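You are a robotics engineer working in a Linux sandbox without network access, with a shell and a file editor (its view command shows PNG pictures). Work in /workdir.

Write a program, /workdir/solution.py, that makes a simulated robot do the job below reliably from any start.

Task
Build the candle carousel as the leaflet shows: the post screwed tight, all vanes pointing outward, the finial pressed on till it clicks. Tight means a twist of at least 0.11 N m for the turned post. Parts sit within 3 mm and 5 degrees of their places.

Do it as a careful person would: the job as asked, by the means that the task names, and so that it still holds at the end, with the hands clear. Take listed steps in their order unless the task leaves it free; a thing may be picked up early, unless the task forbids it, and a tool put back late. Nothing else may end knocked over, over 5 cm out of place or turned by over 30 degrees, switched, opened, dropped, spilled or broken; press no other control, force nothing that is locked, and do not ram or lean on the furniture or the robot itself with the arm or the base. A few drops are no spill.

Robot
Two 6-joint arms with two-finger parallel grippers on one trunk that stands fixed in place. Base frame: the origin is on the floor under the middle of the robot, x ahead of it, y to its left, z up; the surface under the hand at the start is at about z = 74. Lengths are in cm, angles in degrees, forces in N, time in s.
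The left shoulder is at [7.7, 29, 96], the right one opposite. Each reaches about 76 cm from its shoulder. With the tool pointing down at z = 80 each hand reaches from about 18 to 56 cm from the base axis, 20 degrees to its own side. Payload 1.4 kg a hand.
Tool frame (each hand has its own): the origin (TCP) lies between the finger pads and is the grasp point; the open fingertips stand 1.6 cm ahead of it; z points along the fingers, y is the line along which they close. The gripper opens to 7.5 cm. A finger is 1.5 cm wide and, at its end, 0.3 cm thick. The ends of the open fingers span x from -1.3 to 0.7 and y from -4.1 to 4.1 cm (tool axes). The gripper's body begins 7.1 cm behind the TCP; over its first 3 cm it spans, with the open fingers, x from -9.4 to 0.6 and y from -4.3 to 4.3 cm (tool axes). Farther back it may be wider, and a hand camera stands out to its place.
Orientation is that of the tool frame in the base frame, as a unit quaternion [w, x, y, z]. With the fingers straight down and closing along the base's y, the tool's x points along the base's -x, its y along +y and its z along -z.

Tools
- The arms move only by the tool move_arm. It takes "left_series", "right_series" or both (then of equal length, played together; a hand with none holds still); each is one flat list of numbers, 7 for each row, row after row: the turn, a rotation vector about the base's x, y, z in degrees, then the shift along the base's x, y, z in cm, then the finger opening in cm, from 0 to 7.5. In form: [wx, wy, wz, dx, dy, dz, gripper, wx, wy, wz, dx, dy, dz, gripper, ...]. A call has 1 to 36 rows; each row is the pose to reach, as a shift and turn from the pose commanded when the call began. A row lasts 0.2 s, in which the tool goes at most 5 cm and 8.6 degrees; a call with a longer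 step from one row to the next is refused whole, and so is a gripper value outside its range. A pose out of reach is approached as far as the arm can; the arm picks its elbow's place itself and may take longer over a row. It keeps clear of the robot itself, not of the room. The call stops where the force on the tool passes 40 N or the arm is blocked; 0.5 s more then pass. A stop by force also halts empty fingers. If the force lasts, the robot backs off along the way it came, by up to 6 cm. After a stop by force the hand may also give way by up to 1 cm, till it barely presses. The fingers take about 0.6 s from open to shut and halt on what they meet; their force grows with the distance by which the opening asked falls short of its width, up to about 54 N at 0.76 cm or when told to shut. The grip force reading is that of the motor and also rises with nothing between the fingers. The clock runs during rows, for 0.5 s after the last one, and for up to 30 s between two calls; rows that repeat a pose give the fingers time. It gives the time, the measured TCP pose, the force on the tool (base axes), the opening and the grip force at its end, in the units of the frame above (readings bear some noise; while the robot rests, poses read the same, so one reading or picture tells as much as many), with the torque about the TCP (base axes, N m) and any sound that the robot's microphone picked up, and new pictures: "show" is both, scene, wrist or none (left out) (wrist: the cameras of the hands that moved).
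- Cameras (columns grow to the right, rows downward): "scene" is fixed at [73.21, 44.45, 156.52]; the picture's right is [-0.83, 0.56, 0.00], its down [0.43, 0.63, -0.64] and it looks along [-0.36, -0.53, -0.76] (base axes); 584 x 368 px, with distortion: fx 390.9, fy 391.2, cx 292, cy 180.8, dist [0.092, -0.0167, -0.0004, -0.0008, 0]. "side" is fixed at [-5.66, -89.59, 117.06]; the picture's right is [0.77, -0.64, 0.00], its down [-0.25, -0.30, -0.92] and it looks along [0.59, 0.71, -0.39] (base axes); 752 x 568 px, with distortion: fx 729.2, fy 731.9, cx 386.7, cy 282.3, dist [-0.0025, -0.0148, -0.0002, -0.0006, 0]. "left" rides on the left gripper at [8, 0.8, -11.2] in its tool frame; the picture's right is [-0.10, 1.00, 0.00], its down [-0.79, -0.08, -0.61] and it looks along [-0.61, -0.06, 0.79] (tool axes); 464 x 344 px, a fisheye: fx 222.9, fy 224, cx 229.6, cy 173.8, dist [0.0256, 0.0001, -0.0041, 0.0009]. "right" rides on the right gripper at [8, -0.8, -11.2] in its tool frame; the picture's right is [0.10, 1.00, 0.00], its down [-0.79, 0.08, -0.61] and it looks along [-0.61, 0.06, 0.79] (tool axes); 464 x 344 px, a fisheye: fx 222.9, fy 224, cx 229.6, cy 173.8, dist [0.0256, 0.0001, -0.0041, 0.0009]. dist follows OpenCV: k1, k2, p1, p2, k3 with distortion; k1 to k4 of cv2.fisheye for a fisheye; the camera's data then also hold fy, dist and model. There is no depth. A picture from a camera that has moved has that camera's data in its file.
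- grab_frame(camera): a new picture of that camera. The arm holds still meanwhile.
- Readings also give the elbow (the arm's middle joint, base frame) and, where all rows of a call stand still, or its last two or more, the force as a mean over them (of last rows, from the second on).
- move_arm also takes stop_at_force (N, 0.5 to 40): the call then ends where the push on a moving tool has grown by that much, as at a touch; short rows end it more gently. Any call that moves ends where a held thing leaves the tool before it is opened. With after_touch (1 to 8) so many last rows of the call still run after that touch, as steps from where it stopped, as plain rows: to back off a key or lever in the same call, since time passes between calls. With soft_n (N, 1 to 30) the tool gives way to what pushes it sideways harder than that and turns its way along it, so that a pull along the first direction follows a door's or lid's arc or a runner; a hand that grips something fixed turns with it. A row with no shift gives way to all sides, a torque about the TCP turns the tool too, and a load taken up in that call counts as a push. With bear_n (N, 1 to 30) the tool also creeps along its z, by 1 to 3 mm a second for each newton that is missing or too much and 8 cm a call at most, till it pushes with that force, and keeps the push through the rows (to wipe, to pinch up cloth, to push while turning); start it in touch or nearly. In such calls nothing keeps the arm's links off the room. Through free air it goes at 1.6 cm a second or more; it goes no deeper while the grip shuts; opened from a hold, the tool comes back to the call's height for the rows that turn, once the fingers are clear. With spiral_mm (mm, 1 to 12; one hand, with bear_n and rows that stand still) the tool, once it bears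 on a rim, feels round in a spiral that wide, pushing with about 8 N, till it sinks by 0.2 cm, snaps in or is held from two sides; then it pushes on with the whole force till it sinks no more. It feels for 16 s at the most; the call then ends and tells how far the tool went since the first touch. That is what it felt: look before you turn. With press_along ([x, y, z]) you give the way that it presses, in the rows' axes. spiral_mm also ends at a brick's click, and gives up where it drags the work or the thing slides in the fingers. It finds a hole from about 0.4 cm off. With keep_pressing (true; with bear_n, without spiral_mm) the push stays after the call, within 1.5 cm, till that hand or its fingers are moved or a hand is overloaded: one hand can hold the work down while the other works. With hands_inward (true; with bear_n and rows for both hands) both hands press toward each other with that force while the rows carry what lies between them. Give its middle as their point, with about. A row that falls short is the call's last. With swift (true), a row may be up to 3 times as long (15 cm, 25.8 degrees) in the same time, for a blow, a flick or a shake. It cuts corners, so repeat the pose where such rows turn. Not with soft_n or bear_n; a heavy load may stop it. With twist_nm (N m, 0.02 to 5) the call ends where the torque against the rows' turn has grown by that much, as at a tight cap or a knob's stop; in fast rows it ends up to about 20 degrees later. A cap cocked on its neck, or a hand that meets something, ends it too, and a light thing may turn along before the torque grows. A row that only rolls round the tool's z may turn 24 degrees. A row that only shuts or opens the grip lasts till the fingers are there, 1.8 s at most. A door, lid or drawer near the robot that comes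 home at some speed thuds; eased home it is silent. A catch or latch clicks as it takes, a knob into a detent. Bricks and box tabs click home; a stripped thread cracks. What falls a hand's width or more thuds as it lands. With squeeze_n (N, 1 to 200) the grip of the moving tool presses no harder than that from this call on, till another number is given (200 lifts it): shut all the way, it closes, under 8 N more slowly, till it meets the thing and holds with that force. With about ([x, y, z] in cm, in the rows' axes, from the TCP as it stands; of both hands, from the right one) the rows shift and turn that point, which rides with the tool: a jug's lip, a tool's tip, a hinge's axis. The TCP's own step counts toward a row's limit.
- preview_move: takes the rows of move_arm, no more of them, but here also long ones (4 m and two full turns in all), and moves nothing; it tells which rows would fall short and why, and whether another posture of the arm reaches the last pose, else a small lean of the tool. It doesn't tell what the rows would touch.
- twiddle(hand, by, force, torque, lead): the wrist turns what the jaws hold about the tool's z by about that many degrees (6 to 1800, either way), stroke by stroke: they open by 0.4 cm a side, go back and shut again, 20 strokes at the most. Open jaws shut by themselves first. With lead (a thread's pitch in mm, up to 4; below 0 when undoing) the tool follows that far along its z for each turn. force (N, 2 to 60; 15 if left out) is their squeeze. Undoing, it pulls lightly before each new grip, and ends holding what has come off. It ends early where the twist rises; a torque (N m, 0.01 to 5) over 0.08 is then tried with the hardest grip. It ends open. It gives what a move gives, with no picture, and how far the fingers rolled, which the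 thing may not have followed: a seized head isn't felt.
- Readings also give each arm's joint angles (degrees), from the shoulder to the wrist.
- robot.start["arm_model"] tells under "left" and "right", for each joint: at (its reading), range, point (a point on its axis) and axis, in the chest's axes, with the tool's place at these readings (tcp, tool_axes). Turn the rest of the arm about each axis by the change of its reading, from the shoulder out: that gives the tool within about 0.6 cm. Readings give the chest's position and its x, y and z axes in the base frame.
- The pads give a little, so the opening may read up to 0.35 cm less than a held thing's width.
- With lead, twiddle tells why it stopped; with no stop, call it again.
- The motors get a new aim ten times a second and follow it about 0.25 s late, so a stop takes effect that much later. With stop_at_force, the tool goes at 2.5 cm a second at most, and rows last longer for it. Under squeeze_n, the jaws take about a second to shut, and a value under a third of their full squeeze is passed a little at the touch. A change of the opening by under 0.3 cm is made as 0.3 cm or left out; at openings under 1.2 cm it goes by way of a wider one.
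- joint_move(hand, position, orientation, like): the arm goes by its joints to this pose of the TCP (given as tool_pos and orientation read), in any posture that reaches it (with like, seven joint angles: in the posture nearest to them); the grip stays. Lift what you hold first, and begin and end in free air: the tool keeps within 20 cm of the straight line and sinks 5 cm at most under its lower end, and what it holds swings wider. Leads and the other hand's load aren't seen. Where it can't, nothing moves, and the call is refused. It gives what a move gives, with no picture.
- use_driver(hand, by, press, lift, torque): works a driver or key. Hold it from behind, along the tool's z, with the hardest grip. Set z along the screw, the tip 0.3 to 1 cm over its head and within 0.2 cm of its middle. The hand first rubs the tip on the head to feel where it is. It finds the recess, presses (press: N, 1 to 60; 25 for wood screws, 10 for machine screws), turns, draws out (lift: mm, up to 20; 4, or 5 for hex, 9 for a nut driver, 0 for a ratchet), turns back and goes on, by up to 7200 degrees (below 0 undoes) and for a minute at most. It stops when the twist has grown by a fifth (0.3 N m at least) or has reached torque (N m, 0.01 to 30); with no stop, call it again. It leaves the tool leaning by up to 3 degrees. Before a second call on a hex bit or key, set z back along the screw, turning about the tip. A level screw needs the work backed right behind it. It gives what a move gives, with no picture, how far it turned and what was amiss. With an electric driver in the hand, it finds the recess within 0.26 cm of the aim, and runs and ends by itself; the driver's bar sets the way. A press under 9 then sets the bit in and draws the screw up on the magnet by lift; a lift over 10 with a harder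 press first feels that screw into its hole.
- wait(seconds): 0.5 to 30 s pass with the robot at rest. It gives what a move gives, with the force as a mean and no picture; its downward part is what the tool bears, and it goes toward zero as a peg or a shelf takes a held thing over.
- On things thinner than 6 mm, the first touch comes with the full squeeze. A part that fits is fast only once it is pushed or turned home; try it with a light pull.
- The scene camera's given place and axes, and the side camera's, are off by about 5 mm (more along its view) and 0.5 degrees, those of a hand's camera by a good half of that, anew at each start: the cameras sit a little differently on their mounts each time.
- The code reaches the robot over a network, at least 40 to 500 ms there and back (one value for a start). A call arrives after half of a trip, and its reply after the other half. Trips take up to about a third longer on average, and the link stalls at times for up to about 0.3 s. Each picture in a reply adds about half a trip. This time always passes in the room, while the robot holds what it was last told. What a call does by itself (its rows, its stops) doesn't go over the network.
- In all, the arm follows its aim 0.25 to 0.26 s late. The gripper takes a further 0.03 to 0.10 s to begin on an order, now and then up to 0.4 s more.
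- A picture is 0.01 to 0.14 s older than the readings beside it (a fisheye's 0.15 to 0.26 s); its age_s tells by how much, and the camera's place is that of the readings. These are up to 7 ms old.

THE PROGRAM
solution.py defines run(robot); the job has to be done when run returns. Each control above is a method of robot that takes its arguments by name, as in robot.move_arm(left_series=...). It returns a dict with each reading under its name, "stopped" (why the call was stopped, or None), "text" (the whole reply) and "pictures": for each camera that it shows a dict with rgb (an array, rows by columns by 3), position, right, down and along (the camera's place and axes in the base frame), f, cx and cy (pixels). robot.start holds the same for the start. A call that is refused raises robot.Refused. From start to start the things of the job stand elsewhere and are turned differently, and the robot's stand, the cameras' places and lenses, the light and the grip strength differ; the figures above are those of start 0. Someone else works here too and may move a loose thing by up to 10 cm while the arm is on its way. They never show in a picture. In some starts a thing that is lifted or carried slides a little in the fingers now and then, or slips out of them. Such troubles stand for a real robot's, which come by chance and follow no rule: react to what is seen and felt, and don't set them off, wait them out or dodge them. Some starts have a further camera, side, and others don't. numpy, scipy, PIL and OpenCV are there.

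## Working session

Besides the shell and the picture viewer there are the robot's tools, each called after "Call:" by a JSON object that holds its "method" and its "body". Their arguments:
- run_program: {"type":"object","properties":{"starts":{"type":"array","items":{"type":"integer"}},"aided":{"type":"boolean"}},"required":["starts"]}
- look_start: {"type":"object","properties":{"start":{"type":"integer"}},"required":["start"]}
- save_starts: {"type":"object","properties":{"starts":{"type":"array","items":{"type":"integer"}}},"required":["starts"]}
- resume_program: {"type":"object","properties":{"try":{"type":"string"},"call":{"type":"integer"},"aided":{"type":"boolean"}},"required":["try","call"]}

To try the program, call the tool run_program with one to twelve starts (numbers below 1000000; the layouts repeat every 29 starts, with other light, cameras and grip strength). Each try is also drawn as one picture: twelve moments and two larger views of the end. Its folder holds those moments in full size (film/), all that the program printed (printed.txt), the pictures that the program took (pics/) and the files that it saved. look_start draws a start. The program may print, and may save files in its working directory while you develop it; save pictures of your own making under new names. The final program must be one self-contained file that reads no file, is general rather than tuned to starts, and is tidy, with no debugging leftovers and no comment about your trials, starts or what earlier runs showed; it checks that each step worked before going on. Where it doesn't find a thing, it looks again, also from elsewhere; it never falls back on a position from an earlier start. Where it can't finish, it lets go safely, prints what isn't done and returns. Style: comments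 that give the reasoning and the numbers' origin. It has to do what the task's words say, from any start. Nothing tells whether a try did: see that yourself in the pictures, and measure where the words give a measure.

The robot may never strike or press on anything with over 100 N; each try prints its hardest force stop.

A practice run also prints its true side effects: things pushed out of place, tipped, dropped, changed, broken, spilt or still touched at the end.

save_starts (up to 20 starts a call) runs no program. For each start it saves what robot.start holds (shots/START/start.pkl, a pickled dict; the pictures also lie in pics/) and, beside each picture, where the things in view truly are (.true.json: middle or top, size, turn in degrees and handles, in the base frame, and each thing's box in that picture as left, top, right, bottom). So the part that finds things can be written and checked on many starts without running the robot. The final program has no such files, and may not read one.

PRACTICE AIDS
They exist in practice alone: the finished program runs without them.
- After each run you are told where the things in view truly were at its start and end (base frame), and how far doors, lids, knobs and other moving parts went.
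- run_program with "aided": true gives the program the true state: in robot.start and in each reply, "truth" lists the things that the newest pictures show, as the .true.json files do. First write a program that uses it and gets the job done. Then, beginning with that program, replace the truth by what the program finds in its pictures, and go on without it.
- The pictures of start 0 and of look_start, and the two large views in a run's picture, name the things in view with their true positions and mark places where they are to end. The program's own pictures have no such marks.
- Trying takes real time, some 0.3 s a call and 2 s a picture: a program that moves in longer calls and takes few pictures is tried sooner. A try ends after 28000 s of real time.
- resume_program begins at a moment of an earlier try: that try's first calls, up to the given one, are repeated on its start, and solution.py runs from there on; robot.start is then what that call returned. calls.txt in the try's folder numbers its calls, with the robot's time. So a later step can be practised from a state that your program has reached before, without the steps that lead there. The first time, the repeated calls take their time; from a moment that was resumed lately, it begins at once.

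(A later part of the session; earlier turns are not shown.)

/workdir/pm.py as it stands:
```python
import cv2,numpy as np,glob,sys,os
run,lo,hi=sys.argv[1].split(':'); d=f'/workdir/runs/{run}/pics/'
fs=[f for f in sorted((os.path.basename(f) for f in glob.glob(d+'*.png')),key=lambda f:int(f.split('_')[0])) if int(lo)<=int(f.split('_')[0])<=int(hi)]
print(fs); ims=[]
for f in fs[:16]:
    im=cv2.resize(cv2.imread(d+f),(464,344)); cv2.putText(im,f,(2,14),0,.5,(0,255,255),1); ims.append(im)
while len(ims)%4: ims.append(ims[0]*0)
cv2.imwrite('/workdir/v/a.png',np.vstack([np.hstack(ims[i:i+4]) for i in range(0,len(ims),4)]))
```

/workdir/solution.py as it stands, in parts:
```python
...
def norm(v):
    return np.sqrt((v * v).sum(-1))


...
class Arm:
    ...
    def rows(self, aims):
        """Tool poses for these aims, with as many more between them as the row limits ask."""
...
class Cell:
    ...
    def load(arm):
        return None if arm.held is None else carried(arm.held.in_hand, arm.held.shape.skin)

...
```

View /workdir/runs/045_start215/film.png

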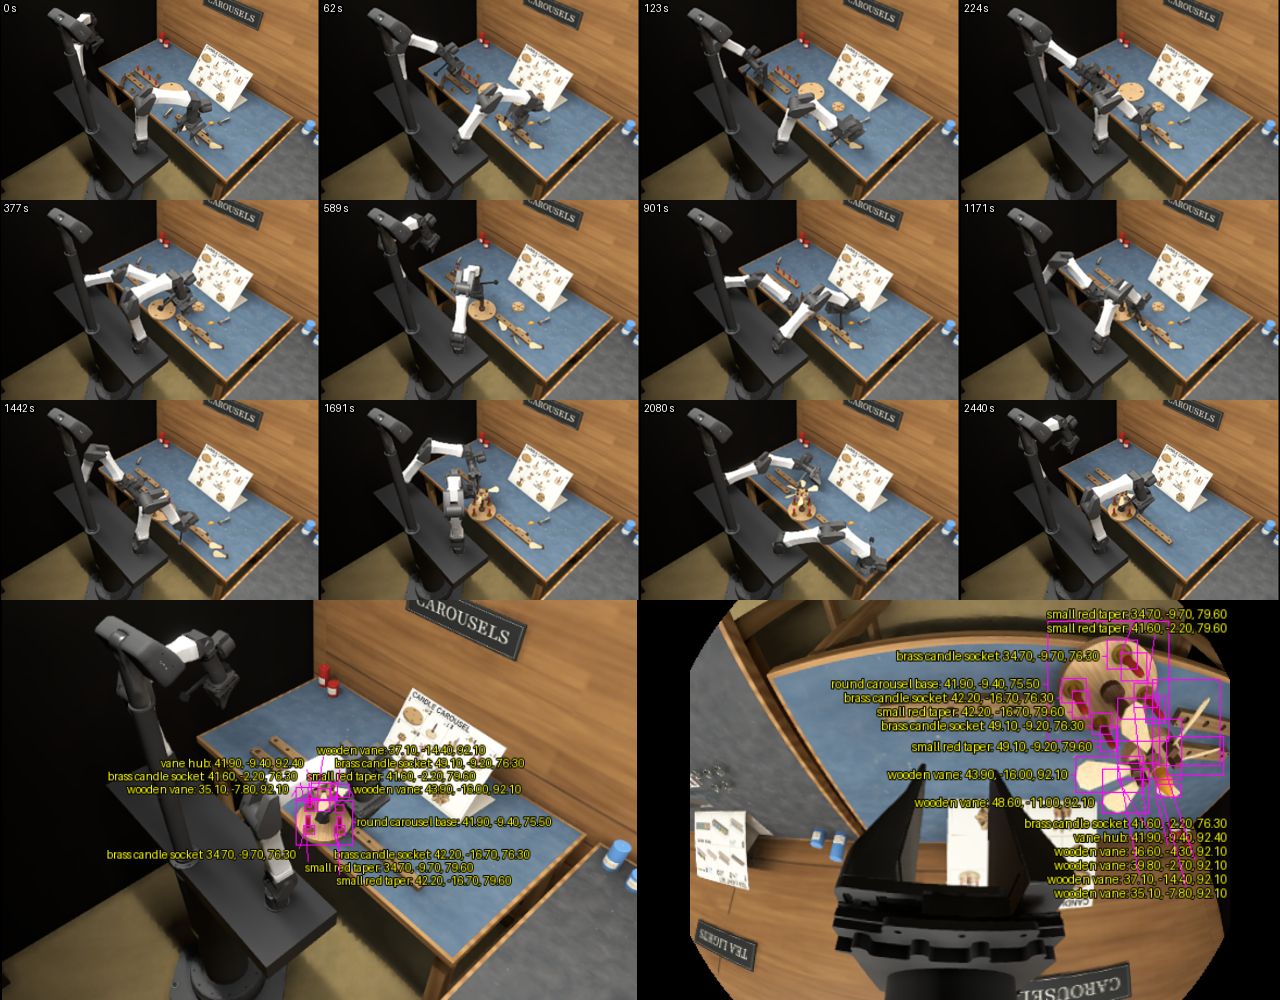

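```bash
cd /workdir && cat runs/045_start203/pics/989_right.json; ls runs/045_start203/pics/*.png | wc -l; ls runs/045_start203/pics/*.png | xargs -n1 basename | sort -n | tail -8; cat src/87_turn.py
```

```text
{"position": [33.29, -21.03, 94.56], "right": [-0.931, 0.3638, -0.0267], "down": [-0.0493, -0.0528, 0.9974], "along": [0.3614, 0.93, 0.067], "f": 222.9, "cx": 229.6, "cy": 173.8, "fy": 224.0, "dist": [0.0256, 0.0001, -0.0041, 0.0009], "model": "fisheye", "age_s": 0.228}333
1028_left.png
1029_right.png
1031_left.png
1033_right.png
1035_left.png
1037_right.png
1040_left.png
1042_right.png

    # ----- turning things about the carousel's axis -----

    def free_holes(self, host):
        """The holes of the base or hub, in its frame, that hold no socket or vane yet."""
        holes = BASE_HOLES if host.kind == "base" else HUB_HOLES
        taken = [t.seat[:2, 3] for t in self.parts if t.host is host and t.kind in ("socket", "vane")]
        return holes[cdist(holes[:, :2, 3], taken + [(0, 0)]).min(1) > 1.5]

    def spin(self, hub, steps):
        """Turn the hub by so many steps of 15 degrees, or as far toward that as one stroke goes."""
        axis, way, scene = frame(hub.pose[:3, 0], UP, hub.pose[:3, 3]), np.sign(steps), self.obstacles()
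        cost = np.array([self.rate(arm, axis @ ROUND, PIN_GRASPS, slice(None), scene, 1.0) for arm in self.arms])
        worst, count = cost + PIN_GRASPS.cost, 0
        while count < abs(steps) and np.isfinite(np.maximum(worst, np.roll(cost, -way * (count + 1), 1))).any():
            count += 1
            worst = np.maximum(worst, np.roll(cost, -way * count, 1))
        if not count:
            raise Failed("no hand can spin the hub")
        a, k, g = np.unravel_index(np.argmin(worst), worst.shape)
        arm, hold = self.arms[a], ROUND[k] @ PIN_GRASPS.poses[g]
        trace("spin", arm.name, steps, count, g)

        def tool(degrees=0.0):
            return frame(axis[:3, 0], UP, hub.pose[:3, 3]) @ turn(Z, degrees) @ hold

        self.reach(arm, tool() @ shift(z=-BACK_OFF), PIN_GRASPS.opening[g])
        self.expect([arm], self.doubts_down(hub))
        if not self.close_on(arm, tool(), PIN_GRASPS.squeeze, PIN_GRASPS.width[g]):
            raise Failed("the fingers missed the hub's pin")
        self.follow(arm, arm.solve(tool(way * np.arange(5, 15 * count + 1, 5.0))), learn=False)
        hub.seat = hub.seat @ turn(Z, 15 * way * count)
        carry_along(self.parts)
        self.let_go(arm, arm.gap + 1.2)
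        self.expect([arm], self.doubts_down(hub), (12, 7, 4, 2))

    def spin_for(self, arm, grasp):
        """Spin the hub, if need be, so that this arm can fill a hole in this grasp, and more after it."""
        hub, steps = self.the("hub"), np.arange(-12, 12)
        for _ in range(3):
            seats = hub.pose @ turn(Z, 15 * steps)[:, None] @ self.free_holes(hub)
            cost = self.rate(arm, seats, GRASPS["vane"], [grasp], self.obstacles(but=self.wheel()), PEG + HOVER)[..., 0]
            if cost[steps == 0].min() <= cost.min() + 0.45:
                return
            good_holes = (cost < cost.min() + 0.4).sum(1)
            self.spin(hub, steps[np.argmin(cost.min(1) + 0.02 * np.abs(steps) - 0.15 * good_holes)])

    def screw(self, post):
        """Screw the post down in strokes, pushing on it so that the base keeps still on the mat.

        The wrist's reading of the twist is its own friction while the thread runs. Once it has risen
        by twice the task's 0.11 N m, the post is tight; soon after that the pads or the base slip,
        which saves the thread."""
        base, hold, yaws = post.host, GRASPS["post"].poses[0], np.arange(360, -361, -6.0)

        def tools(degrees):
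            return shift(*post.pose[:3, 3]) @ turn(Z, degrees) @ hold

        strokes = []
        for arm in self.arms:
            joints = arm.solve(tools(yaws))
            free = spare_range(joints) > 0
            free[free] = self.room(arm, joints[free], self.obstacles(but=[post]), 4.6) > 1
            runs = ndimage.label(free)[0]
            strokes.append(yaws[free & (runs == np.argmax(np.bincount(runs, free)))][:45])
        arm, stroke = max(zip(self.arms, strokes), key=lambda pair: len(pair[1]))
        if len(stroke) < 8:
            raise Failed("no hand can turn the post")
        trace("screw", arm.name, stroke[0], stroke[-1])
        self.reach(arm, tools(stroke[0]) @ shift(z=-1.5), 4.6)
        idle, risen = 0.2, 0
        for _ in range(int(9 * 360 / (stroke[0] - stroke[-1])) + 1):    # the thread takes some 4 turns
            self.expect([arm], {post: np.array([0.5, 0.5, 1e-3, 0.03, 0.03, 0.1]), base: STANDING / 2})
            self.glide(arm, tools(stroke[0]))
            self.trim(arm, tools(stroke[0]), within=(2, 2, 3, 0.15, 0.15, 0.2), tries=1)
            self.shut(arm, 30)
            if abs(arm.gap - GRASPS["post"].width[0]) > 0.4:
                raise Lost(post)
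            for part in np.array_split(stroke[1:], (len(stroke) + 6) // 8):
                try:
                    reply = self.follow(arm, arm.solve(tools(part)), learn=False, push=8, twist_nm=0.7)
                    twist = reply[arm.name + "_moment"][2]
                except Stopped as stop:
                    trace("screw stop", stop)
                    if "twist" not in str(stop) and "torque" not in str(stop):
                        raise
                    twist, risen = 0.7, 3
                idle = min(idle, max(twist, 0.08))
                risen += (twist > idle + 0.13) + 2 * (twist > idle + 0.22)
                trace("  turn", part[-1], twist, round(post.seat[2, 3], 2))
                if risen > 2:
                    self.glide(arm, arm.pose, learn=False)
                    return self.let_go(arm, 4.6)
            self.glide(arm, arm.pose, learn=False)
            self.set_grip(arm, 4.6)
            self.follow(arm, arm.solve(tools(stroke[::-1])))
        raise Failed("the post doesn't get tight")

    def press(self, finial):
        """Press the finial home from above, where the wrist bears no moment. Push fits take up to 25 N."""
        grasps, upright, scene = GRASPS["finial"], np.arange(5), self.obstacles(but=[finial])
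        poses = frame(finial.pose[:3, 0], UP, finial.pose[:3, 3]) @ ROUND
        cost = np.array([self.rate(arm, poses, grasps, upright, scene, 1.0) for arm in self.arms])
        cost += 3 * grasps.cost[upright] + self.random.uniform(0, finial.tries, cost.shape)
        if not np.isfinite(cost.min()):
            raise Failed("no hand can press on the finial")
        a, k, g = np.unravel_index(np.argmin(cost), cost.shape)
        arm, hold = self.arms[a], shift(*-finial.pose[:3, 3]) @ poses[k] @ grasps.poses[g]
        self.reach(arm, shift(*finial.pose[:3, 3]) @ hold @ shift(z=-BACK_OFF), grasps.opening[g])
        self.expect([arm], self.doubts_down(finial))
        if not self.close_on(arm, shift(*finial.pose[:3, 3]) @ hold, grasps.squeeze, grasps.width[g]):
            raise Failed("the fingers missed the finial")
        tool = arm.pose
        for push in (14, 21, 28, 35):
            if not self.clicked and not arm.adrift:
                with suppress(Stopped):
                    self.glide(arm, shift(z=-0.2) @ tool, 0.05, learn=False, push=push)
                    trace("press", push, self.robot.log[-1][3][arm.name + "_ft_force"], numbers(inverse(tool) @ arm.pose), said(self.robot.log[-1][3]))
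        self.glide(arm, arm.pose, learn=False)
        self.let_go(arm, grasps.opening[g])
        if not self.clicked:
            raise Failed("the finial did not click")
```

```bash
cd /workdir && cat > t110.py <<'EOF'
import cv2,numpy as np,glob,sys,os,json
hubs=eval(sys.argv[2]); rows=[]
for s,(x,y) in hubs.items():
    d=f'/workdir/runs/{sys.argv[1]}_start{s}/pics/'
    fs=sorted((os.path.basename(f) for f in glob.glob(d+'*.png')),key=lambda f:int(f.split('_')[0]))[-6:]
    out=[]
    for name,z,half in (('top',94.0,4.5),('foot',77,5)):
      c=[]
      for f in fs:
        j=json.load(open(d+f[:-3]+'json'))
        if j.get('model')!='fisheye': continue
        v=np.array([x,y,z])-j['position']; p=np.array([j['right'],j['down'],j['along']])@v; r=np.linalg.norm(v)
        th=np.arccos(p[2]/r); u=p[:2]/np.linalg.norm(p[:2])*th*j['f']+[j['cx'],j['cy']]
        if th<.72: c.append((abs(v[2])/r+r/100,f,u,r,j))
      if not c: out.append(np.zeros((200,200,3),np.uint8)); continue
      _,f,u,r,j=min(c,key=lambda t:t[0]); im=cv2.imread(d+f); k=100/(half/r*j['f'])
      up=np.array([j['right'][2],j['down'][2]]); a=np.degrees(np.arctan2(up[0],-up[1]))
      M=cv2.getRotationMatrix2D(tuple(u),a,k); M[:,2]+=100-u
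      im=cv2.warpAffine(im,M,(200,200),flags=cv2.INTER_CUBIC); cv2.putText(im,f'{s} {f[:-4]}',(2,14),0,.45,(255,255,0),1); out.append(im)
    rows.append(np.vstack(out))
while len(rows)%6: rows.append(rows[0]*0)
cv2.imwrite('/workdir/v/a.png',np.vstack([np.hstack(rows[i:i+6]) for i in range(0,len(rows),6)]))
EOF
python3 t110.py 045 "{203:(35.8,-5.8),205:(36.2,-1.5),207:(41.3,7.2),209:(40,-6.3),211:(40.1,7.3),213:(42.1,-9.3),215:(41.9,-9.4),217:(41.9,-5.1),219:(39.6,-5.5),221:(40.1,-11.1),223:(40.6,-6.5),225:(36.1,-10.7)}"; grep -n "clicked" solution.py
```

```text
1267:        self.clicked = False
1309:        self.clicked |= any(sound in str(reply.get("heard")) for sound in ("snap", "click"))
2499:            if not self.clicked and not arm.adrift:
2504:        if not self.clicked:
2584:        self.clicked = False
2587:            if not self.clicked:
2767:        elif not self.clicked:
2820:    undone += ["screwing the post tight"] * (not job.post_tight) + ["the finial's click"] * (not job.clicked)
```

View /workdir/v/a.png

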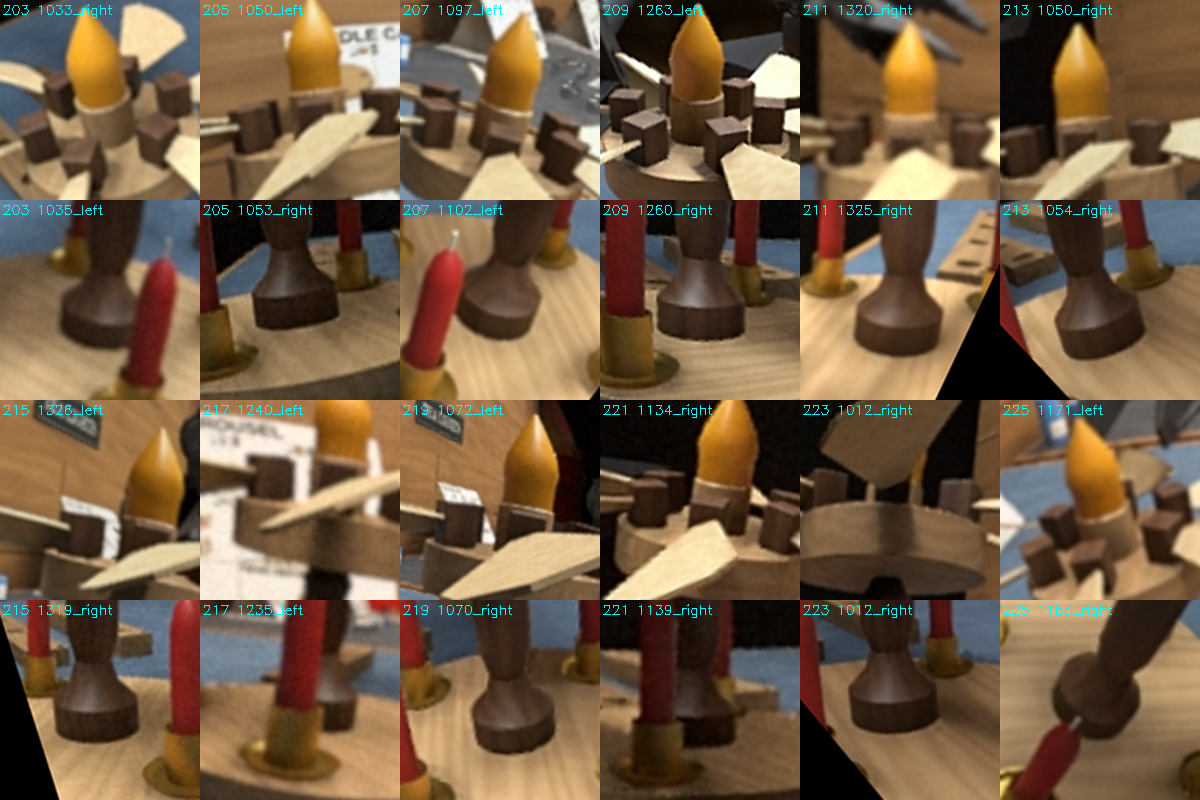

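```bash
cd /workdir && ls runs/045_start223/pics/*.png | xargs -n1 basename | sort -n | tail -8; python3 pm.py 045_start223:998:1100
```

```text
1007_left.png
1008_right.png
1010_left.png
1012_right.png
1014_left.png
1016_right.png
1018_left.png
1021_right.png
['998_left.png', '999_right.png', '1007_left.png', '1008_right.png', '1010_left.png', '1012_right.png', '1014_left.png', '1016_right.png', '1018_left.png', '1021_right.png']
```

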